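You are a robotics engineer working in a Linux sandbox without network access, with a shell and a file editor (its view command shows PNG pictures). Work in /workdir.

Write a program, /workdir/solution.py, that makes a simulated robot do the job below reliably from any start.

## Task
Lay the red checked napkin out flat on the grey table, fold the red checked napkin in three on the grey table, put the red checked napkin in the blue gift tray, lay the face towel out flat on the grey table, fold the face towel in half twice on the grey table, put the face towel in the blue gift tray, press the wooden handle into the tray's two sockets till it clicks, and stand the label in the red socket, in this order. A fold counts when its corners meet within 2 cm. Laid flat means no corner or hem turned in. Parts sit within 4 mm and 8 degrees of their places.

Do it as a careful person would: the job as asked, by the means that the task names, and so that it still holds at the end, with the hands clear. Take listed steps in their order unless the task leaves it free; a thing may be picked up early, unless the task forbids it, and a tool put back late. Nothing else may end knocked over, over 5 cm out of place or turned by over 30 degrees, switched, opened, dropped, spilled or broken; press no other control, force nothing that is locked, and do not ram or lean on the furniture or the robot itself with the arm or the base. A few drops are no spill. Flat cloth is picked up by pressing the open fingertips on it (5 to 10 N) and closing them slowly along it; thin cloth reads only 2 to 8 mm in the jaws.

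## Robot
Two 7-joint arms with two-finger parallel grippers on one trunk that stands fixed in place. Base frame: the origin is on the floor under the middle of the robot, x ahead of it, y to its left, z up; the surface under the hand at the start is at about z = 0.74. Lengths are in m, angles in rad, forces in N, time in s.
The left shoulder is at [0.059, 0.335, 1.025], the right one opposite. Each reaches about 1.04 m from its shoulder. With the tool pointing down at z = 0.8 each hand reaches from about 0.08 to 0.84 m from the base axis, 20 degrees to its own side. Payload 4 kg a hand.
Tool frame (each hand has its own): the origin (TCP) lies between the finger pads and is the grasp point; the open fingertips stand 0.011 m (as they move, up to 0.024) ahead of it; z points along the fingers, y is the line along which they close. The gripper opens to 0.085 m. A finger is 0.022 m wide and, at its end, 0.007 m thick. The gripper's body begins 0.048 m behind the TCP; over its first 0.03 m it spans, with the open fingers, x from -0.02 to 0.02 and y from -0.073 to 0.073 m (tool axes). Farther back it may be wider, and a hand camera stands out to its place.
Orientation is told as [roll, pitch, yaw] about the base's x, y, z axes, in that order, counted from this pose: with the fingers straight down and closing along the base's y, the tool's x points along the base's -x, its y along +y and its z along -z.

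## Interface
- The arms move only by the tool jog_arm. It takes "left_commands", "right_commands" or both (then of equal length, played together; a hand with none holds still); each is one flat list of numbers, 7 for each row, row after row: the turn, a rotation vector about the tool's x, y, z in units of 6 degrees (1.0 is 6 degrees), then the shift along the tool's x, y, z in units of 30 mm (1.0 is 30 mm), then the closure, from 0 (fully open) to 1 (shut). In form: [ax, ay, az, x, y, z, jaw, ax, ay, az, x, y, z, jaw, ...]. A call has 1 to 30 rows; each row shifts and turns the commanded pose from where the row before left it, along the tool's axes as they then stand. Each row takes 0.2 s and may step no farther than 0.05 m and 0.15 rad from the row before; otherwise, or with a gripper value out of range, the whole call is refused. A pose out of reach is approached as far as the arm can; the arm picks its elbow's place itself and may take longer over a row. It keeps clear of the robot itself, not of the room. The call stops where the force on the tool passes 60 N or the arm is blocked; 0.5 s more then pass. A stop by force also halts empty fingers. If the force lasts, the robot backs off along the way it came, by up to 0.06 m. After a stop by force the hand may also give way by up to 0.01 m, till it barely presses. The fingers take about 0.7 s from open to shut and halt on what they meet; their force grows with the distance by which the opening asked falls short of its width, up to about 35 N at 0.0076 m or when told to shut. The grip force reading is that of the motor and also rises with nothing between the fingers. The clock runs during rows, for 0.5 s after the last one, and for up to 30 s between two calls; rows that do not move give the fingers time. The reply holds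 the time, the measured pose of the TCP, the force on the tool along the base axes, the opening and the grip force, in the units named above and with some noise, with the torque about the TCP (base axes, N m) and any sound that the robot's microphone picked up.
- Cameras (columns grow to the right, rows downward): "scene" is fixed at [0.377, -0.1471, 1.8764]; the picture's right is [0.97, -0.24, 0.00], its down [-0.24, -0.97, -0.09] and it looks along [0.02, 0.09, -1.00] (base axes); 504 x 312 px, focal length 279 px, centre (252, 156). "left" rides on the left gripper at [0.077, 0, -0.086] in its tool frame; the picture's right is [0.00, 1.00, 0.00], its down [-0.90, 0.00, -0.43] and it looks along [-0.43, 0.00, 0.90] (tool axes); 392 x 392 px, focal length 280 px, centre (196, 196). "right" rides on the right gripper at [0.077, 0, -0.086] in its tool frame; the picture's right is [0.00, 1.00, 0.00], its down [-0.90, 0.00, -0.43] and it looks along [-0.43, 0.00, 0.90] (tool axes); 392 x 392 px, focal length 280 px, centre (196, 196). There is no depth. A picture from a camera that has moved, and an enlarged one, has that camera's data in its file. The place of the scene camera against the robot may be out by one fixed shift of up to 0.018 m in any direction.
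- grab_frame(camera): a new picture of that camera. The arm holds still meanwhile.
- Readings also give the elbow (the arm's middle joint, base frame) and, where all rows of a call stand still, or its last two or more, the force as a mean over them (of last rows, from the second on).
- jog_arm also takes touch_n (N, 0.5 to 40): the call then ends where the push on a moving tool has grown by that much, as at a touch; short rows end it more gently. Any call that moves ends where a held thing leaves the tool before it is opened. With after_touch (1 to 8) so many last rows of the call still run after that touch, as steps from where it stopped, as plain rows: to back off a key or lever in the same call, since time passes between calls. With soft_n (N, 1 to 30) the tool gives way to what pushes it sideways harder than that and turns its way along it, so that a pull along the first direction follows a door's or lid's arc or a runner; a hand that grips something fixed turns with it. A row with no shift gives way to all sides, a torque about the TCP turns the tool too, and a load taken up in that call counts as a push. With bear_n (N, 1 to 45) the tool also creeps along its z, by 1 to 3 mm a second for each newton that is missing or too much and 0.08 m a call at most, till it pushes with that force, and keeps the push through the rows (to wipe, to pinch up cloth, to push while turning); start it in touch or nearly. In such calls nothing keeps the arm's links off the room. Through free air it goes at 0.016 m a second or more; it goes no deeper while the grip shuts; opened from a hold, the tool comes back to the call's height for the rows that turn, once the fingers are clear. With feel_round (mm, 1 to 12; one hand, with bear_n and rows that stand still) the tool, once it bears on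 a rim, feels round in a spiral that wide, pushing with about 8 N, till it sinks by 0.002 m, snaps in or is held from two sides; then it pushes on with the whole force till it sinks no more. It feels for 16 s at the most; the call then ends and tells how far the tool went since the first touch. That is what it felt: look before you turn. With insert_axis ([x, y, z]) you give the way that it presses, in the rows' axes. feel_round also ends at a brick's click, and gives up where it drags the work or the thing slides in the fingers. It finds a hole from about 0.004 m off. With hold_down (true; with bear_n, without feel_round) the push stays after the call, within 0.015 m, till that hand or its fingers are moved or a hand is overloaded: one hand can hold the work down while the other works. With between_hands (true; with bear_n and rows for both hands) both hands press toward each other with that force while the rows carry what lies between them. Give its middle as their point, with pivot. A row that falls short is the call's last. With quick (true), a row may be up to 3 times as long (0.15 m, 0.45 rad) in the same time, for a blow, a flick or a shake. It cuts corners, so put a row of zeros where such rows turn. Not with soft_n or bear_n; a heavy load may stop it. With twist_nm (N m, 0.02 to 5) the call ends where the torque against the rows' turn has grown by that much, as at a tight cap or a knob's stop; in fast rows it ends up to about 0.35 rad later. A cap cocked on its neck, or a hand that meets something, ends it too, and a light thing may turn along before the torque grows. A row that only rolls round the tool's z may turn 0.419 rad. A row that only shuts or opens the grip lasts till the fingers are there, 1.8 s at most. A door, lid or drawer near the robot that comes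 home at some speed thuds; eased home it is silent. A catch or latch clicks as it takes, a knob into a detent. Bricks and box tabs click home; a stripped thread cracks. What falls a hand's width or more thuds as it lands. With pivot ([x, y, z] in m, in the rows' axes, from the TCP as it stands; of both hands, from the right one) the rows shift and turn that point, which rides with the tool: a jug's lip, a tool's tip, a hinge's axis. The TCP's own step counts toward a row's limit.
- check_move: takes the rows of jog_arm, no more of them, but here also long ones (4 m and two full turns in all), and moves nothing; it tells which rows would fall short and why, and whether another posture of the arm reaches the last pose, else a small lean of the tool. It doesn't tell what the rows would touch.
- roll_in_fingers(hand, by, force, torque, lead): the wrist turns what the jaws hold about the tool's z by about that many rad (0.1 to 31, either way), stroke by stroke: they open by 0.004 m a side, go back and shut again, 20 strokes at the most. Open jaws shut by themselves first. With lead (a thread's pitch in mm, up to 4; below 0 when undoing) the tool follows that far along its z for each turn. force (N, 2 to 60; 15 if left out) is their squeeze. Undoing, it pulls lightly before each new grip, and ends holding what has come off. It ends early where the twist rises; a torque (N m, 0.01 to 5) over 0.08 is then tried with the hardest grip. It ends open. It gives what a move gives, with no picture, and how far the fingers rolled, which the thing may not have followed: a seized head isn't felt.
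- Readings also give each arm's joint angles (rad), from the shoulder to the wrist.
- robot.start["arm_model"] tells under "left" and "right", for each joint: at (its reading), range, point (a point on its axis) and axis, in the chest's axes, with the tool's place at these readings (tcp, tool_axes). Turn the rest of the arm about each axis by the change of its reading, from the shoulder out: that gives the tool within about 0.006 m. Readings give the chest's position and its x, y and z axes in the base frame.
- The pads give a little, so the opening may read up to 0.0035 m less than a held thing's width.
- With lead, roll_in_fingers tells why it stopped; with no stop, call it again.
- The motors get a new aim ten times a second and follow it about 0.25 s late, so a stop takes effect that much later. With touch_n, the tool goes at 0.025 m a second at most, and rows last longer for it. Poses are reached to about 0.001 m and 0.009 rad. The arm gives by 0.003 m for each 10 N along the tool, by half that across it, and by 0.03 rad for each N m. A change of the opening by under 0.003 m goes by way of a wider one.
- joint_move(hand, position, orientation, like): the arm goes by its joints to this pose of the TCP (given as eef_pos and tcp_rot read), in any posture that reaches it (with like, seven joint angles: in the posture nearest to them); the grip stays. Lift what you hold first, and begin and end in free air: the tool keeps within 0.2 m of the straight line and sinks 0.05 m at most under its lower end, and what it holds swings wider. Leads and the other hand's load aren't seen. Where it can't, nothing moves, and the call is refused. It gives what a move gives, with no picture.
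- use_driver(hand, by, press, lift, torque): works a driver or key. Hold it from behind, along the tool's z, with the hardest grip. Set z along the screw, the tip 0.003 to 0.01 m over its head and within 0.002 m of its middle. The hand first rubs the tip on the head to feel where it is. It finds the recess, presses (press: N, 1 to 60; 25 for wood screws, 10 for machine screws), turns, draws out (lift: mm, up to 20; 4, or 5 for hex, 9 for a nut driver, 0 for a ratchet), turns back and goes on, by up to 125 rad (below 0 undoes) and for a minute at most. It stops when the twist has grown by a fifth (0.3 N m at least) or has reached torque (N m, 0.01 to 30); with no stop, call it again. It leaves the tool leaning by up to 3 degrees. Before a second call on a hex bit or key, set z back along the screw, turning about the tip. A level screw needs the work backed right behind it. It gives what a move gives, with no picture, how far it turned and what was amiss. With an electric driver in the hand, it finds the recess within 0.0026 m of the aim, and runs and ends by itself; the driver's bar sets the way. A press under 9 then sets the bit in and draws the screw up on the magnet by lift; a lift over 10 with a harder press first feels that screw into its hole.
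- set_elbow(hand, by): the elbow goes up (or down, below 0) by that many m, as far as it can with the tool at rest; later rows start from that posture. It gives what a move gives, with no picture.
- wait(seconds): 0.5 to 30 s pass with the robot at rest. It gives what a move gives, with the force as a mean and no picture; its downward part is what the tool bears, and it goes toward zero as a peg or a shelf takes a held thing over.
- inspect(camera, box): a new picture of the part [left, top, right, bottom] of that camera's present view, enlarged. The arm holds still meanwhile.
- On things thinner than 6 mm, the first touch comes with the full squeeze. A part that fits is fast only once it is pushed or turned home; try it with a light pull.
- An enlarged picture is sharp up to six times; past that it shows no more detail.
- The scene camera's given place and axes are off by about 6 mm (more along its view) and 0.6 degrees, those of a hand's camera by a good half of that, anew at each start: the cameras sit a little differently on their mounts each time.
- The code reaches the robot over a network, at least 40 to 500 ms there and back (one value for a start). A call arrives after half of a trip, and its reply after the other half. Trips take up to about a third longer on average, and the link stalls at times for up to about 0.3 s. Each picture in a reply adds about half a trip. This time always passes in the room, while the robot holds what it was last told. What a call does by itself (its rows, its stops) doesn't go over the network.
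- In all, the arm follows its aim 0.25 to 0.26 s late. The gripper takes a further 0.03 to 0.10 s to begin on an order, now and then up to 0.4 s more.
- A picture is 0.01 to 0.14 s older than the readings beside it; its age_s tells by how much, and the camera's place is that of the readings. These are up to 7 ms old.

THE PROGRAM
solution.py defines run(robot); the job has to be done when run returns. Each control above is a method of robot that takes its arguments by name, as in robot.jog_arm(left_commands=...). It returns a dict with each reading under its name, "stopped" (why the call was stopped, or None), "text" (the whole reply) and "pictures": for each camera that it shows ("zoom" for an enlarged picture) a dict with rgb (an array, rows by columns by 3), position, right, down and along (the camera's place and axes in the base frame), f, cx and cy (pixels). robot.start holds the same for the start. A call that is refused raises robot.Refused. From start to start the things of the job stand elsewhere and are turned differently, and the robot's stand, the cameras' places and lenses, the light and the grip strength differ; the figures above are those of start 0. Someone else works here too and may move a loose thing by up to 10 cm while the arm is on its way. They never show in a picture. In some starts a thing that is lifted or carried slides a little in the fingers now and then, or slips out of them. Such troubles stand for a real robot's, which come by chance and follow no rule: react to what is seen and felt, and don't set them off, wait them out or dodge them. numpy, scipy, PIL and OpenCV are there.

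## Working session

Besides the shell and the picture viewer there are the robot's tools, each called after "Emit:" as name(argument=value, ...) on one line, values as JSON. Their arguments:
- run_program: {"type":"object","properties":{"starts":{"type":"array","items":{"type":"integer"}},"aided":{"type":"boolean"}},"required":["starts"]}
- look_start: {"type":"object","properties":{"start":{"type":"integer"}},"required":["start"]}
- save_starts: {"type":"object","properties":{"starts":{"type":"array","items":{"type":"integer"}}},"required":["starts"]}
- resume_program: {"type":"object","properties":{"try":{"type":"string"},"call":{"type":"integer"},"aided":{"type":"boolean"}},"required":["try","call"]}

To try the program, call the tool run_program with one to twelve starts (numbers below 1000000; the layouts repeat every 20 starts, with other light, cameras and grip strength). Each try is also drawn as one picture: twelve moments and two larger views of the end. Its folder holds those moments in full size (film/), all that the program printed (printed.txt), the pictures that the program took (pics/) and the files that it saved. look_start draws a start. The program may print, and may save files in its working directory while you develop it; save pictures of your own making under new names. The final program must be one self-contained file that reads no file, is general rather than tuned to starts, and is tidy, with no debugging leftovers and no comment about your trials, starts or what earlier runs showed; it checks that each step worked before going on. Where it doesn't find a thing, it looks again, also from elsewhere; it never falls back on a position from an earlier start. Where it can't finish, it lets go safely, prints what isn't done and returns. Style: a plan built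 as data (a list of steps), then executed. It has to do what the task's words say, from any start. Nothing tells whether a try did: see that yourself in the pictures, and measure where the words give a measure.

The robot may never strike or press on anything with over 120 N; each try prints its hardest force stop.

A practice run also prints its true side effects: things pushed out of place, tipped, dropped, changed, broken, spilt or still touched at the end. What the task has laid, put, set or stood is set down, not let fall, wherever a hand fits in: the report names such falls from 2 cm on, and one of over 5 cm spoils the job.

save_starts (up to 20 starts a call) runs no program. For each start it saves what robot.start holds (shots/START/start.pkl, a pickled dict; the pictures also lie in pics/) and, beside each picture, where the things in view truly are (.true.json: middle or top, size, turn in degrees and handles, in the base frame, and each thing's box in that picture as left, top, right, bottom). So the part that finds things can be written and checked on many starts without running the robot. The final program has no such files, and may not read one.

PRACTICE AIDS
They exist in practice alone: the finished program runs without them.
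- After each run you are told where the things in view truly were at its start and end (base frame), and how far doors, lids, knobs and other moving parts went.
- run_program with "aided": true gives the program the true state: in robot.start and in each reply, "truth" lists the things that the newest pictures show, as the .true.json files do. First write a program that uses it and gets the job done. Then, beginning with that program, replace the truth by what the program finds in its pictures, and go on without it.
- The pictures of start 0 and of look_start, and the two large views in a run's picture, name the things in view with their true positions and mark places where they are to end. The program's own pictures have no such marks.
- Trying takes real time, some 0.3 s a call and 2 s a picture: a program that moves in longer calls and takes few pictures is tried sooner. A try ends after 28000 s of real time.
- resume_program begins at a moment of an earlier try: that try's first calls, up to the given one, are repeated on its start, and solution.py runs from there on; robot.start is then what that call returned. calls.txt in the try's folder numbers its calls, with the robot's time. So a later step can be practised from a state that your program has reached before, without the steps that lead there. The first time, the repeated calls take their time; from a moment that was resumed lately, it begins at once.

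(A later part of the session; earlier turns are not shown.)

```bash
cd /workdir; for k in misfolds nudge take_hold bring_in "wad" CADDY_LOOKOUT is_seen_in_red_socket top_face pose_in; do echo $k $(grep -c $k solution.py) $(grep -c $k sol.py); done; tail -60 solution.py; for d in runs/*; do n=$(ls $d | wc -l); [ $n -gt 0 ] && echo $d $n; done | tail -40; df -h /workdir
```

```text
misfolds 3 3
nudge 3 3
take_hold 3 3
bring_in 2 2
wad 4 4
CADDY_LOOKOUT 3 3
is_seen_in_red_socket 2 2
top_face 2 2
pose_in 2 2
    C=np.array(t[0]['corners']); out=[]
    if o is not None and o.area>0.8*F.cloth.side**2:
        for p in C:
            e=min(o.edges(),key=lambda e:np.linalg.norm(e.ends[0]-p[:2])); d=p[:2]-e.ends[0]
            out.append('(%.0f %.0f z%.0f)'%(d@e.way*1e3,d@e.inward*1e3,p[2]*1e3-740))
    elif o is not None and F.layers>1:
        e=[o.edge(w) for w in (AHEAD,-AHEAD,LEFT,-LEFT)]
        for p in C: out.append('(%s z%.0f)'%(' '.join('%.0f'%((p[:2]-k.middle)@k.inward*1e3) for k in e),p[2]*1e3-740))
    log(tag,*out,C.tolist(),'top',t[0]['top_z'])
def set_blocks(W,r):
    for t in r['truth']['things'] if isinstance(r['truth'],dict) else r['truth']:
        if t['name'] in ('trimmings holder','tray handle','label','gift tray','woven caddy'):
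            W.blocks[t['name']]=Block(t['centre'],np.radians(t['yaw']),t['size'][0],t['size'][1],t['foot_top_z'][1])
def push_holder(W):
    A=W.arms
    H=truth(W.robot.start,'trimmings holder')[0]; c=np.array(H['centre'][:2]); a=np.radians(H['yaw'])+QUARTER
    goal=np.array([0.765,-0.11])
    at=lambda c,a,back,z=0.747: fingertips_at(c-heading(a)*(0.031+back),z,a,-0.5,0,FULL_OPENING)
    W.go({'right':[at(c,a,0.02,0.98),at(c,a,0.02)]})
    goal[1]=c[1]+np.clip(goal[1]-c[1],-0.3*(goal[0]-c[0]),0.3*(goal[0]-c[0]))
    A.move({'right':[at(c,a,0),at(goal,0,0)]},speed=0.06,spin=0.2); state(A,'pushed',['right'])
    A.move({'right':[at(goal,0,0.03),at(goal,0,0.08,0.95)]})
    W.blocks['woven caddy']=Block((0.84,0.39),QUARTER,0.22,0.12,0.85); set_blocks(W,W.robot.start)
    W.blocks['trimmings holder']=Block(goal,QUARTER,0.313,0.05,0.765); W.blocks['tray handle']=Block(goal,QUARTER,0.313,0.014,0.892); W.blocks.pop('label')
def compare(T,name,b):
    ts=truth(T.arms.reading,name)
    if b is None or not ts: return log('cmp',name,b and b.middle,'no truth')
    t=min(ts,key=lambda t:np.linalg.norm(t['centre'][:2]-b.middle)); c=b.at(-0.0075) if name=='gift tray' else b.middle
    log('cmp',name,b.middle,round(np.degrees(b.angle),1),'err',np.round((c-t['centre'][:2])*1000,1),round(np.degrees(nearest_turn(b.angle-np.radians(t['yaw']),0,QUARTER)),1),round(b.length,3),round(b.width,3))
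def oblique(F,xy,outward,hand,yaw,tag,r=0.05,z=0.75,d=0.22,h=0.2):
    W=F.worker; t=np.r_[xy,z]
    W.go({hand:camera_at(t+np.r_[unit(outward)*d,h],t,yaw)},{hand:FULL_OPENING})
    W.close_up(hand,t,r); log('#'+tag,_N[0])
def record(F):
    o=F.outline; log('#top',_N[0])
    if not V.get('record'): return
    if F.parts==(2,2) and F.base==TABLE_Z:
        oblique(F,min(o.edge(-LEFT).ends,key=lambda p:p[0]),-LEFT-0.5*AHEAD,'right',-0.3,'stack',0.04)
    elif F.parts==(2,2):
        oblique(F,max(o.edge(-AHEAD).ends,key=lambda p:p[1]),-AHEAD+0.3*LEFT,'right',-1.57,'stack',0.04,0.76,d=0.15,h=0.22)
    elif F.parts==(3,1) and F.base==TABLE_Z:
        for s in (1,-1): oblique(F,o.edge(s*LEFT).middle,s*LEFT,'left' if s>0 else 'right',0.5*s,'end',0.06,d=0.22 if s>0 else 0.17,h=0.2)
    elif F.parts==(3,1):
        for s in (1,-1): oblique(F,o.edge(s*AHEAD).middle,s*AHEAD+0.3*LEFT,'right',-1.57,'end',0.06,0.75,d=0.1,h=0.26)
import sys
DROPS={15:[('H','feel_in',0.98),('L','feel_in',0.72)],18:[('H','feel_in',0.65),('L','feel_in',0.85)],19:[('L','feel_in',0.62)],9:[('H','feel_in',0.85),('L','feel_in',0.78)]}
def adjusted(W, plan):
    V.update(limit=2400, mat=0.025, record=True)
    pend=list(DROPS.get(which(W.robot),[])); move=PartWork.move
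    def dropping(self,path,hand='right',**o):
        name=sys._getframe(1).f_code.co_name
        if pend and pend[0][:2]==('H' if self.part is HANDLE else 'L',name) and o.get('speed')==0.12:
            P=np.vstack([self.arms.aim[hand],np.atleast_2d(path)]); s=np.r_[0,np.cumsum(np.linalg.norm(np.diff(P[:,:3],axis=0),axis=1)+1e-6)]
            t=pend.pop(0)[2]*s[-1]; path=sampled(P,s,np.r_[s[1:][s[1:]<t],t])
            self.arms.move({hand:path},**o); self.arms.hold({hand:0.03},2); self.arms.hold({hand:0},2); log('#drop',path[-1])
            path=path[-1]
        return move(self,path,hand,**o)
    PartWork.move=dropping
    return plan
run=guarded(run)
runs/023_start6 57
runs/023_start7 63
runs/023_start8 55
runs/023_start9 71
runs/024_start0 76
runs/024_start1 90
runs/024_start10 81
runs/024_start11 59
runs/024_start2 67
runs/024_start3 78
runs/024_start4 68
runs/024_start5 67
runs/024_start6 59
runs/024_start7 62
runs/024_start8 72
runs/024_start9 71
runs/025_start0 82
runs/025_start1 75
runs/025_start10 52
runs/025_start11 68
runs/025_start2 65
runs/025_start3 66
runs/025_start4 51
runs/025_start5 64
runs/025_start6 70
runs/025_start7 48
runs/025_start8 69
runs/025_start9 66
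runs/026_start0 27
runs/026_start11 31
runs/026_start2 44
runs/026_start5 55
runs/026_start7 39
runs/026_start9 34
runs/027_start0 45
runs/027_start10 45
runs/027_start2 46
runs/027_start5 46
runs/027_start7 46
runs/027_start9 42
Filesystem      Size  Used Avail Use% Mounted on
/dev/vda        252G  4.4G   77G   6% /
```

```bash
cd /workdir; cp solution.py old/solution_032.py; cp sol.py old/sol_032.py; mv src old/src_stale; sed -n 1,560p sol.py
```

```text
import copy
import itertools
from collections import Counter, namedtuple

import cv2
import numpy as np
from scipy import ndimage, optimize
from scipy.spatial.transform import Rotation

HANDS = ("left", "right")
SIDE = {"left": 1.0, "right": -1.0}
FULL_OPENING = 0.0853
QUARTER = np.pi / 2
EASY_POSTURE = np.array([-0.7, 0.3, -0.7, 1.5, 0.1, 1.5, 2.5])      # joint angles with the elbow up and the wrist free to wind
GIVE = np.array([0.00015, 0.00015, 0.0003])   # m the arm yields for each newton


class StepFailed(Exception):
    """A step of the plan could not be brought to its end."""


# ------------------------------------------------------------------ geometry

def unit(v):
    v = np.asarray(v, float)
    return v / max(np.linalg.norm(v), 1e-12)


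def heading(angle):
    return np.array([np.cos(angle), np.sin(angle)])


def bearing(v):
    return float(np.arctan2(v[1], v[0]))


def left_of(v):
    return np.array([-v[1], v[0]])


def nearest_turn(angle, to, period=2 * np.pi):
    """The angle plus the multiple of the period that lies nearest to `to`."""
    return to + (angle - to + period / 2) % period - period / 2


def pose(xy, z, yaw=0.0, pitch=0.0, roll=0.0):
    """A tool pose: position, then yaw (not wrapped, it tells the wrist's winding), pitch and roll."""
    return np.array([xy[0], xy[1], z, yaw, pitch, roll], float)


def axes_of(p):
    (cy, cp, cr), (sy, sp, sr) = np.cos(p[3:]), np.sin(p[3:])
    return np.array([[-cy * cp, cy * sp * sr - sy * cr, -cy * sp * cr - sy * sr],
                     [-sy * cp, sy * sp * sr + cy * cr, -sy * sp * cr + cy * sr],
                     [sp, cp * sr, -cp * cr]])


def pose_of(axes, position, yaw):
    """The pose with these tool axes whose yaw lies nearest to the given one."""
    turn, pitch, roll = Rotation.from_matrix(axes * [-1, 1, -1]).as_euler("ZYX")
    return np.r_[position, nearest_turn(turn, yaw), pitch, roll]


def shifted(p, dx=0.0, dy=0.0, dz=0.0):
    return p + np.array([dx, dy, dz, 0, 0, 0])


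def drawn_back(p, by):
    return shifted(p, *(axes_of(p)[:, 2] * -by))


def tip_reach(opening):
    """How far the fingertips stand ahead of the TCP at this opening."""
    return 0.024 - 0.013 * (opening / FULL_OPENING) ** 2.3


# -------------------------------------------------------------------- motion

def sampled(points, marks, times):
    return np.column_stack([np.interp(times, marks, column) for column in points.T])


def rows_for(track):
    """The rows of jog_arm that lead along these poses, each of which has the opening as a seventh number."""
    rows = []
    for before, p in zip(track, track[1:]):
        axes = axes_of(before[:6])
        turn = Rotation.from_matrix(axes.T @ axes_of(p[:6])).as_rotvec() / np.radians(6)
        rows.append([*turn, *(axes.T @ (p[:3] - before[:3]) / 0.03), np.clip(1 - p[6] / FULL_OPENING, 0, 1)])
    return np.array(rows)


def row_sizes(track):
    """Each step of the track, as a share of the longest row allowed."""
    rows = rows_for(track)
    return np.maximum(np.linalg.norm(rows[:, :3], axis=1) / 1.4, np.linalg.norm(rows[:, 3:6], axis=1) / 1.6)


class Reach:
    """What one arm can reach, judged by where its wrist would be."""

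    def __init__(self, start, hand):
        model = start["arm_model"][hand]
        points = np.array(model["point"] + [model["tcp"]]) @ np.array(start["chest axes"]) + start["chest position"]
        self.side = SIDE[hand]
        self.shoulder = points[1]
        self.upper, self.fore, self.hand = np.linalg.norm(np.diff(points[[1, 3, 5, 7]], axis=0), axis=1)

    def to_wrist(self, p):
        return p[:3] - self.hand * axes_of(p)[:, 2] - self.shoulder

    def shortfall(self, p):
        """Above zero where the elbow or the wrist would come too near the end of its range."""
        line = self.to_wrist(p)
        span = np.linalg.norm(line)
        dip = np.arccos(np.clip((span ** 2 + self.fore ** 2 - self.upper ** 2) / (2 * span * self.fore), -1, 1))
        slope = np.arcsin(line[2] / span) - dip
        forearm = np.r_[np.cos(slope) * unit(line[:2]), np.sin(slope)]
        bend = np.arccos(np.clip(forearm @ axes_of(p)[:, 2], -1, 1))
        return max(span - (self.upper + self.fore - 0.02), 0.29 - span, 0.3 * (bend - 1.9))

    def can_wind(self, p):
        return 0.1 < self.side * (p[3] - bearing(self.to_wrist(p))) < 5.7

    def leaned(self, p):
        """The pose, with the tool leaned as far as it takes to bring it within reach."""
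        p = p.copy()
        for _ in range(12):
            short = self.shortfall(p)
            if short <= 1e-4:
                break
            slope = np.array([self.shortfall(p + 1e-3 * np.eye(6)[k]) - short for k in (4, 5)]) / 1e-3
            p[4:] -= unit(slope) * min(0.1, short / max(np.linalg.norm(slope), 1e-6))
        return p


class Arms:
    """Both arms, moved through way points given in the base frame."""

    def __init__(self, robot):
        self.robot = robot
        self.reading = robot.start
        self.aim = {h: np.zeros(6) for h in HANDS}
        self.aim = {h: self.measured(h) for h in HANDS}
        self.gap = {h: FULL_OPENING for h in HANDS}
        self.reach = {h: Reach(robot.start, h) for h in HANDS}
        self.clicks = 0                       # heard so far

    def measured(self, hand):
        roll, pitch, yaw = self.reading[hand + "_tcp_rot"]
        return np.r_[self.reading[hand + "_eef_pos"], nearest_turn(yaw, self.aim[hand][3]), pitch, roll]

    def opening(self, hand):
        return self.reading[hand + "_opening"]

    def holding(self, hand):
        return self.gap[hand] < 0.001 and self.opening(hand) > 0.0006

    def holders(self):
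        return [h for h in HANDS if self.holding(h)]

    def force(self, hand):
        return np.array(self.reading[hand + "_ft_force"])

    def note(self, reply):
        if "left_eef_pos" in reply:
            self.reading = reply
        self.clicks += any("heard" in line and "snap" in line for line in reply["text"].splitlines())
        if 'heard' in reply["text"]: log('#heard', [l for l in reply["text"].splitlines() if 'heard' in l])
        return reply

    def play(self, tracks, gaps=None, **options):
        """Runs one row for each pose of the tracks; gaps holds each hand's opening, or one for each row."""
        count = len(next(iter(tracks.values())))
        tracks = {h: np.column_stack([[self.aim[h], *track], np.r_[self.gap[h], np.broadcast_to((gaps or {}).get(h, self.gap[h]), count)]])
                  for h, track in tracks.items()}
        sizes = np.max([row_sizes(track) for track in tracks.values()], axis=0)
        marks = np.concatenate([k + np.linspace(0, 1, int(size) + 2)[1:] for k, size in enumerate(sizes)])
        tracks = {h: sampled(track, np.arange(count + 1), np.r_[0, marks]) for h, track in tracks.items()}
        rows, count = {h: rows_for(track) for h, track in tracks.items()}, len(marks)
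        for first in range(0, count, 30):
            last = min(first + 30, count)
            reply = self.note(self.robot.jog_arm(**{h + "_commands": rows[h][first:last].ravel().tolist() for h in rows}, **options))
            for hand, track in tracks.items():
                self.aim[hand], self.gap[hand] = track[last, :6], track[last, 6]
            if reply["stopped"] or "bear_n" in options or "out of reach" in reply["text"]:
                for hand in tracks:
                    self.aim[hand] = shifted(self.measured(hand), *(-GIVE * self.force(hand)))
            if reply["stopped"] or "out of reach" in reply["text"]:
                if 'as much as was asked' not in str(reply["stopped"]): log('STOP', str(reply["stopped"])[:70], [l[:260] for l in reply["text"].split("\n") if "out of reach" in l], {h: np.round(self.aim[h], 3).tolist() for h in tracks})
                break
        return reply

    def move(self, paths, gaps=None, speed=0.22, spin=0.7, **options):
        """Moves the hands together through their way points, leaning them where reach asks for it."""
        def durations(points):
            legs = [np.maximum(np.linalg.norm(np.diff(p[:, :3], axis=0), axis=1) / speed,
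                               np.linalg.norm(np.diff(p[:, 3:], axis=0), axis=1) / spin) for p in points.values()]
            return np.r_[0, np.cumsum(np.maximum(np.max(legs, axis=0), 1e-6))]

        points = {h: np.vstack([self.aim[h], np.atleast_2d(p)]) for h, p in paths.items()}
        marks = durations(points)
        points = {h: sampled(p, marks, np.union1d(marks, np.arange(0, marks[-1], 0.04 / speed))) for h, p in points.items()}
        points = {h: np.array([p[0]] + [self.reach[h].leaned(q) for q in p[1:]]) for h, p in points.items()}
        marks = durations(points)
        weights = np.ones(int(np.ceil(marks[-1] / 0.2 + 0.35)))
        if len(weights) > 2:
            weights = np.r_[weights[1:], 0.65, 0.25]
        times = np.cumsum(weights) / weights.sum() * marks[-1]
        return self.play({h: sampled(p, marks, times) for h, p in points.items()}, gaps, **options)

    def take_bearings(self):
        """Takes the measured pose for the commanded one, where the two have drifted apart."""
        for hand in HANDS:
            drift = self.measured(hand) - self.aim[hand]
            if np.linalg.norm(drift[:3]) > 0.003 or np.linalg.norm(drift[3:]) > 0.035:
                log('drift', hand, drift * 1000)
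                self.aim[hand] = self.measured(hand)

    def arrived(self, hand, p):
        return np.linalg.norm(self.aim[hand][:3] - p[:3]) < 0.005 and abs(self.aim[hand][3] - p[3]) < 0.06

    def is_contorted(self, hand):
        joints, p = self.reading[hand + "_joint angles"], self.aim[hand]
        winding = np.pi - SIDE[hand] * (p[3] - bearing(self.reach[hand].to_wrist(p)))
        return joints[1] < -0.35 or abs(joints[2]) > 1.6 or abs(joints[4]) > 1.9 or abs(joints[6] - winding) > np.pi

    def straighten(self, hand, p):
        """Brings the arm to this pose by its joints, in its easy posture, if there is a way."""
        try:
            self.note(self.robot.joint_move(hand=hand, position=p[:3].tolist(), orientation=p[:2:-1].tolist(), like=EASY_POSTURE.tolist()))
        except self.robot.Refused as e:
            log('#REFUSED', str(e)[:300])
            return
        self.aim[hand] = p
        self.aim[hand] = self.measured(hand)
        state(self, 'straightened', [hand])

    def hold(self, gaps, rows=1, **options):
        """Rows that stand still and only work the fingers."""
        return self.play({h: [self.aim[h]] * rows for h in gaps}, gaps, **options)


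# -------------------------------------------------------------------- vision

TABLE_Z = 0.74
TABLE_X, TABLE_Y = (0.28, 0.93), (-0.74, 0.54)
CELL = 0.001                                  # m for each cell of a map


def tones_of(rgb):
    """For each pixel how red it is against green, how yellow against blue, and how light, all as logarithms."""
    red, green, blue = np.moveaxis(np.log(cv2.GaussianBlur(rgb, (0, 0), 0.8) + 4), -1, 0)
    return np.stack([red - green, green - blue, green], -1)


class View:
    """A picture with its camera."""

    def __init__(self, picture):
        self.rgb = np.asarray(picture["rgb"], np.float32)
        self.eye = np.array(picture["position"], float)
        self.axes = Rotation.from_matrix(np.column_stack([picture[k] for k in ("right", "down", "along")])).as_matrix()
        self.f = picture["f"]
        self.centre = np.array([picture["cx"], picture["cy"]]) - 0.5
        self.free = np.ones(self.rgb.shape[:2], np.uint8)

    def remounted(self, error):
        view = copy.copy(self)
        view.eye = self.eye + self.axes @ error[:3]
        view.axes = self.axes @ Rotation.from_rotvec(error[3:]).as_matrix()
        return view

    def blank_fingers(self, tool, opening):
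        """Marks the pixels that the camera's own gripper covers."""
        for side in (1, -1):
            points = [(x, side * y, z) for x, z, ys in ((0.013, tip_reach(opening) + 0.001, (-0.002, 0.010)),
                                                        (-0.013, tip_reach(opening) + 0.001, (-0.002, 0.010)),
                                                        (0.016, -0.035, (-0.006, 0.035)), (0.022, -0.07, (-0.06, 0.05)),
                                                        (-0.022, -0.07, (-0.06, 0.05)))
                      for y in opening / 2 + np.array(ys)]
            pixels = self.project(tool[:3] + np.array(points) @ axes_of(tool).T)
            cv2.fillConvexPoly(self.free, cv2.convexHull(np.clip(pixels, -5000, 5000).astype(np.int32)), 0)

    def project(self, points):
        local = (np.asarray(points, float) - self.eye) @ self.axes
        return self.centre + self.f * local[..., :2] / np.maximum(local[..., 2:], 1e-6)

    def ray(self, pixels):
        flat = (np.asarray(pixels, float) - self.centre) / self.f
        return np.concatenate([flat, np.ones(flat.shape[:-1] + (1,))], -1) @ self.axes.T

    def on_level(self, pixels, z):
        ray = self.ray(pixels)
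        return (self.eye + ray * (z - self.eye[2]) / ray[..., 2:])[..., :2]


class Map:
    """A view laid out on a level plane: rows run along the base's x, columns along its y. Tones are told against the table's grey."""

    def __init__(self, view, z, xs=TABLE_X, ys=TABLE_Y):
        self.view, self.z = view, z
        self.origin = np.array([xs[0], ys[0]])
        x, y = np.meshgrid(np.arange(xs[0], xs[1], CELL), np.arange(ys[0], ys[1], CELL), indexing="ij")
        pixels = view.project(np.stack([x, y, np.full_like(x, z)], -1)).astype(np.float32)
        self.seen = cv2.remap(view.free, pixels[..., 0], pixels[..., 1], cv2.INTER_NEAREST) > 0
        self.rgb = cv2.remap(view.rgb, pixels[..., 0], pixels[..., 1], cv2.INTER_LINEAR, borderMode=cv2.BORDER_REPLICATE)
        tones = tones_of(self.rgb)
        x, y = (e + (v - e) * (view.eye[2] - TABLE_Z) / (view.eye[2] - z) for v, e in zip((x, y), view.eye))
        self.over_table = self.seen & (x > TABLE_X[0]) & (x < TABLE_X[1]) & (y > TABLE_Y[0]) & (y < TABLE_Y[1])
        self.red, self.yellow, self.light = np.moveaxis(tones - grey_of(tones[self.over_table]), -1, 0)

    def place(self, cells):
        return self.origin + CELL * np.asarray(cells, float)

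    def cell(self, xy):
        return (np.asarray(xy, float) - self.origin) / CELL


def grey_of(tones):
    """The table's colour: the most frequent light grey among these tones, with its median brightness."""
    tones = tones[(tones[:, 2] > 4.2) & (np.abs(tones[:, :2]).max(-1) < 0.25)][::7]
    if len(tones) < 20:
        return np.array([0.0, 0.0, 5.0])
    middle = np.median(tones, axis=0)
    for reach in (0.08, 0.05, 0.03, 0.03):
        near = np.linalg.norm(tones[:, :2] - middle[:2], axis=1) < reach
        if near.any():
            middle = np.median(tones[near], axis=0)
    return middle


# -------------------------------------------------------- camera calibration

def landmarks(view):
    large = cv2.resize(view.rgb, None, fx=2, fy=2, interpolation=cv2.INTER_CUBIC).clip(0, 255).astype(np.uint8)
    mask = cv2.resize(cv2.erode(view.free, np.ones((13, 13), np.uint8)), large.shape[1::-1], interpolation=cv2.INTER_NEAREST)
    finder = cv2.SIFT_create(900, contrastThreshold=0.02, edgeThreshold=5, enable_precise_upscale=True)
    keys, marks = finder.detectAndCompute(cv2.cvtColor(large, cv2.COLOR_RGB2GRAY), mask)
    if len(keys) < 2:
        return np.zeros((0, 2)), np.zeros((0, 128), np.float32)
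    return (np.array([k.pt for k in keys]) - 0.5) / 2, marks


def triangulated(eyes, rays, weights):
    """For each bundle of rays, the point nearest to them all, and how far each ray passes it by."""
    rays = rays / np.linalg.norm(rays, axis=-1, keepdims=True)
    across = np.eye(3) - rays[..., :, None] * rays[..., None, :]
    weighted = across * weights[..., None, None]
    points = np.linalg.solve(weighted.sum(-3) + 1e-9 * np.eye(3), (weighted @ eyes[..., None]).sum(-3))
    return points[..., 0], (across @ (points[..., None, :, :] - eyes[..., None]))[..., 0]


def tracks_through(views, found, slack):
    """Pixels of the landmarks that show in three views or more, NaN where a view lacks them."""
    tracks = []
    for a, (pixels_a, marks_a) in enumerate(found):
        track = np.full((len(pixels_a), len(views), 2), np.nan)
        track[:, a] = pixels_a
        for b, (pixels_b, marks_b) in enumerate(found):
            if a == b or not len(pixels_a) or not len(pixels_b):
                continue
            rays = views[a].ray(pixels_a)
            low, high = (views[b].project(views[a].eye + rays * (z - views[a].eye[2]) / rays[:, 2:])[:, None]
                         for z in (TABLE_Z, TABLE_Z + 0.07))
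            share = np.clip(((pixels_b - low) * (high - low)).sum(-1) / (((high - low) ** 2).sum(-1) + 1e-9), 0, 1)
            unlike = np.sqrt(np.abs((marks_a ** 2).sum(1)[:, None] + (marks_b ** 2).sum(1) - 2 * marks_a @ marks_b.T))
            unlike[np.linalg.norm(pixels_b - low - share[..., None] * (high - low), axis=-1) > slack] = 1e4
            best = unlike.argmin(1)
            rivals = np.where(np.linalg.norm(pixels_b - pixels_b[best, None], axis=-1) > 2, unlike, 1e4).min(1)
            sure = unlike.min(1) < np.minimum(240, 0.75 * rivals)
            track[sure, b] = pixels_b[best[sure]]
        tracks.append(track[np.isfinite(track[..., 0]).sum(1) >= 3])
    return np.concatenate(tracks)


def mount_error(views):
    """How a hand's camera sits on its mount (shift, then turn, in its own axes), or None if the views don't tell."""
    found = [landmarks(v) for v in views]
    error = np.zeros(6)
    for slack, scales in ((18, (0.006, 0.003, 0.0015, 0.0008)), (2.5, (0.0008, 0.0005, 0.0004, 0.0004))):
        tracks = tracks_through([v.remounted(error) for v in views], found, slack)
        if len(tracks) < 40:
            return None
        seen = np.isfinite(tracks[..., 0]) * 1.0
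        weights = seen

        def misses(error):
            moved = [v.remounted(error) for v in views]
            rays = np.stack([v.ray(np.nan_to_num(tracks[:, k])) for k, v in enumerate(moved)], 1)
            return triangulated(np.array([v.eye for v in moved]), rays, weights)[1]

        for scale in np.repeat(scales, 2):
            weights = seen / (1 + (misses(error) ** 2).sum(-1) / scale ** 2) ** 2
            error = optimize.least_squares(lambda e: np.r_[(misses(e) * np.sqrt(weights)[..., None]).ravel(), 0.1 * e],
                                           error, x_scale=0.003, max_nfev=3).x
    log('calib', len(tracks), ((weights > 0.3).sum(1) >= 3).sum(), error * 1000)
    return error if ((weights > 0.3).sum(1) >= 3).sum() >= 30 else None


# ------------------------------------------------------------ cloth outlines

Bite = namedtuple("Bite", "at inward")        # a point of the rim, and the way into the cloth
FLAT_WITHIN = 0.0085                          # how far the rim of a flat cloth may stray from a square


def grown(mask, radius):
    return cv2.distanceTransform((~mask).astype(np.uint8), cv2.DIST_L2, 5) * CELL <= radius


def closed(mask, radius):
    return ~grown(~grown(mask, radius), radius)


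def opened(mask, radius):
    return grown(~grown(~mask, radius), radius)


def largest(mask, weight=None):
    """The connected patch that holds the most of `weight`."""
    count, labels = cv2.connectedComponents(mask.astype(np.uint8))
    sums = np.bincount(labels[mask if weight is None else mask & weight], minlength=max(count, 2))
    return labels == 1 + np.argmax(sums[1:])


def mat_colours(m):
    green = (m.red < -0.07) & (m.yellow > 0.04)
    blue = (m.red < -0.12) & (m.yellow < -0.15)
    return opened(green & m.seen, 0.002), opened(blue & m.seen, 0.002)


def brighter_than_table(m, away):
    """How much lighter each cell is than the bare table round about it; `away` are the cells that may be table."""
    bare = (away & m.seen & (np.abs(m.red) < 0.04) & (np.abs(m.yellow) < 0.04)).astype(np.float32)
    return m.light - cv2.blur(m.light * bare, (61, 61)) / (cv2.blur(bare, (61, 61)) + 1e-4)


def napkin_mask(m):
    red = opened(m.seen & (m.red > 0.16) & (m.yellow < np.minimum(0.26, m.red * 0.8)) & (m.yellow > -0.1) & (m.light > -1.6), 0.0015)
    body = largest(closed(red, 0.009))
    green, blue = mat_colours(m)
    bright = np.clip(brighter_than_table(m, ~grown(body, 0.008)), 0, 0.3)
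    cream = (m.red + m.yellow + 0.4 * bright > 0.105) & (m.yellow < m.red + 0.4 * bright - 0.01) & (m.yellow < 0.26)
    cream &= grown(body, 0.017) & ~grown(green | blue, 0.012) & m.seen & (m.yellow > 0)
    cloth = ndimage.binary_fill_holes(largest(opened(closed(body | cream, 0.002), 0.002), body))
    return largest(cloth & grown(opened(cloth, 0.0055) | body, 0.002), body)


def towel_mask(m):
    yellow = m.seen & (m.yellow > 0.42) & (m.red > -0.02) & (m.light > -1.6)
    body = largest(opened(yellow & (m.red < 0.38 * m.yellow), 0.009))
    return ndimage.binary_fill_holes(largest(opened(grown(body, 0.006) & yellow, 0.0015), body))


class Corner:
    """A point of an outline, with the straight stretches that leave it."""

    def __init__(self, ring, index):
        self.ways, self.runs = [], []
        middles = []
        for step in (1, -1):
            side = np.roll(ring, -index, axis=0)[::step] if step > 0 else np.roll(ring[::-1], index + 1, axis=0)
            run = straight_run(side[:len(ring) // 2])
            near = side[4:max(min(run, 40), 14)]
            way = np.linalg.svd(near - near.mean(0))[2][0]
            self.ways.append(way * np.sign(way @ (near[-1] - side[0])))
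            self.runs.append(side[:run + 1].copy())
            middles.append(near.mean(0))
        self.angle = float(np.arccos(np.clip(self.ways[0] @ self.ways[1], -1, 1)))
        self.inward = unit(left_of(self.ways[0]) - left_of(self.ways[1]) + self.ways[0] + self.ways[1])
        self.at = ring[index]
        along = np.linalg.lstsq(np.column_stack([self.ways[0], -self.ways[1]]), middles[1] - middles[0], rcond=None)[0]
        crossing = middles[0] + along[0] * self.ways[0]
        self.blunt = float(np.linalg.norm(crossing - self.at))
        if self.blunt < 0.006:
            self.at = crossing
        self.lengths = [float(np.linalg.norm(run[-1] - self.at)) for run in self.runs]
        self.squareness = float(np.exp(-((self.angle - QUARTER) / 0.33) ** 2 - (self.blunt / 0.009) ** 2)
                                * min(1.0, min(self.lengths) / 0.04))


def straight_run(points):
    """How many of these points follow the first one in a nearly straight line."""
    best = 10
    for end in range(12, len(points), 2):
        chord = points[end] - points[0]
        off = np.abs((points[:end] - points[0]) @ left_of(unit(chord))).max()
        if off < 0.003 + 0.028 * np.linalg.norm(chord):
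            best = end
        elif off > 0.016:
            break
    reach = (points[:best + 1] - points[0]) @ unit(points[max(best - 12, 6)] - points[0])
    bends = np.diff(reach[::3]) < 0.0018
    late = np.flatnonzero(bends[-5:])
    return best if not len(late) or best < 20 else 3 * (len(bends) - 5 + late[0])


class Outline:
    """The rim of a cloth seen from above: a ring of points one millimetre apart, running anticlockwise."""

    def __init__(self, m, mask):
        self.map, self.mask = m, mask
        self.area = mask.sum() * CELL ** 2
        contour = max(cv2.findContours(mask.astype(np.uint8), cv2.RETR_EXTERNAL, cv2.CHAIN_APPROX_NONE)[0], key=len)
        ring = ndimage.gaussian_filter1d(m.place(contour[:, 0, ::-1]), 1.2, axis=0, mode="wrap")
        if np.sum(ring[:, 0] * np.roll(ring[:, 1], -1) - ring[:, 1] * np.roll(ring[:, 0], -1)) < 0:
            ring = ring[::-1]
        loop = np.vstack([ring, ring[:1]])
        arc = np.r_[0, np.cumsum(np.linalg.norm(np.diff(loop, axis=0), axis=1))]
        self.ring = np.column_stack([np.interp(np.arange(0, arc[-1], 0.001), arc, c) for c in loop.T])
        self.middle = m.place(np.argwhere(mask).mean(0))
        self.whole = not (grown(mask, 0.004) & ~m.seen).any() and not (mask[[0, -1]].any() or mask[:, [0, -1]].any())
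        turn = (self.turning(9) + self.turning(20)) / 2
        peaks = np.flatnonzero((turn == ndimage.maximum_filter1d(turn, 31, mode="wrap")) & (turn > 0.6))
        self.corners = [Corner(self.ring, i) for i in peaks]

    def along_checks(self, start, way, length, inward):
        """From 0 to 1: how well the check pattern beside this stretch of the rim runs along with it."""
        along, across = np.meshgrid(np.arange(0.004, length - 0.003, 0.001), np.arange(0.003, 0.024, 0.001))
        cells = self.map.cell(start + along[..., None] * way + across[..., None] * inward)
        red = ndimage.gaussian_filter(ndimage.map_coordinates(self.map.red, np.moveaxis(cells, -1, 0), order=1), 0.5)
        slope = np.gradient(red, axis=1) + 1j * np.gradient(red, axis=0)
        fit = (np.abs(slope) ** 2 * np.cos(4 * np.angle(slope))).sum() / ((np.abs(slope) ** 2).sum() + 1e-9)
        return float(np.clip((fit - 0.08) / 0.25, 0.05, 1))

    def turning(self, span):
        back, on = self.ring - np.roll(self.ring, span, axis=0), np.roll(self.ring, -span, axis=0) - self.ring
        return np.arctan2(back[:, 0] * on[:, 1] - back[:, 1] * on[:, 0], (back * on).sum(1))

    def edges(self):
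        """The four sides of the rectangle that fits the outline best, anticlockwise."""
        box = cv2.boxPoints(cv2.minAreaRect((self.ring * 1000).astype(np.float32))).astype(float) / 1000
        if left_of(box[1] - box[0]) @ (box[2] - box[1]) < 0:
            box = box[::-1]
        lines = []
        for a, b in zip(box, np.roll(box, -1, axis=0)):
            way, length = unit(b - a), np.linalg.norm(b - a)
            along = np.linspace(0.12, 0.88, 40) * length
            beside = np.abs((self.ring - a) @ way - along[:, None]) < 0.0015
            depth = np.where(beside, (self.ring - a) @ left_of(way), 0.3).min(1)
            slope, offset = 0.0, np.median(depth)
            for reach in (0.012, 0.006, 0.003):
                fits = np.abs(depth - offset - slope * along) < reach
                if fits.sum() > 12:
                    slope = np.clip(np.polyfit(along[fits], depth[fits], 1)[0], -0.3, 0.3)
                    offset = np.mean(depth[fits] - slope * along[fits])
            lines.append((a + offset * left_of(way), unit(way + slope * left_of(way))))
        corners = [p + u * np.linalg.solve(np.column_stack([u, -v]), q - p)[0] for (p, u), (q, v) in zip(lines, lines[-1:] + lines)]
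        return [Edge(a, b, self.ring) for a, b in zip(corners, corners[1:] + corners)]

    def edge(self, outward):
        return min(self.edges(), key=lambda e: e.inward @ outward)

    def covers(self, points):
        return ndimage.map_coordinates(self.mask, self.map.cell(points).T, order=0).all()

    def top_face(self):
        """The rim of the top layer of a plain cloth, found by the sharp lines that edges draw."""
        light = np.log(self.map.rgb[..., :2].sum(-1) + 8)
        sharp = np.abs(ndimage.gaussian_filter(light, 0.8) - ndimage.gaussian_filter(light, 2.5))
```

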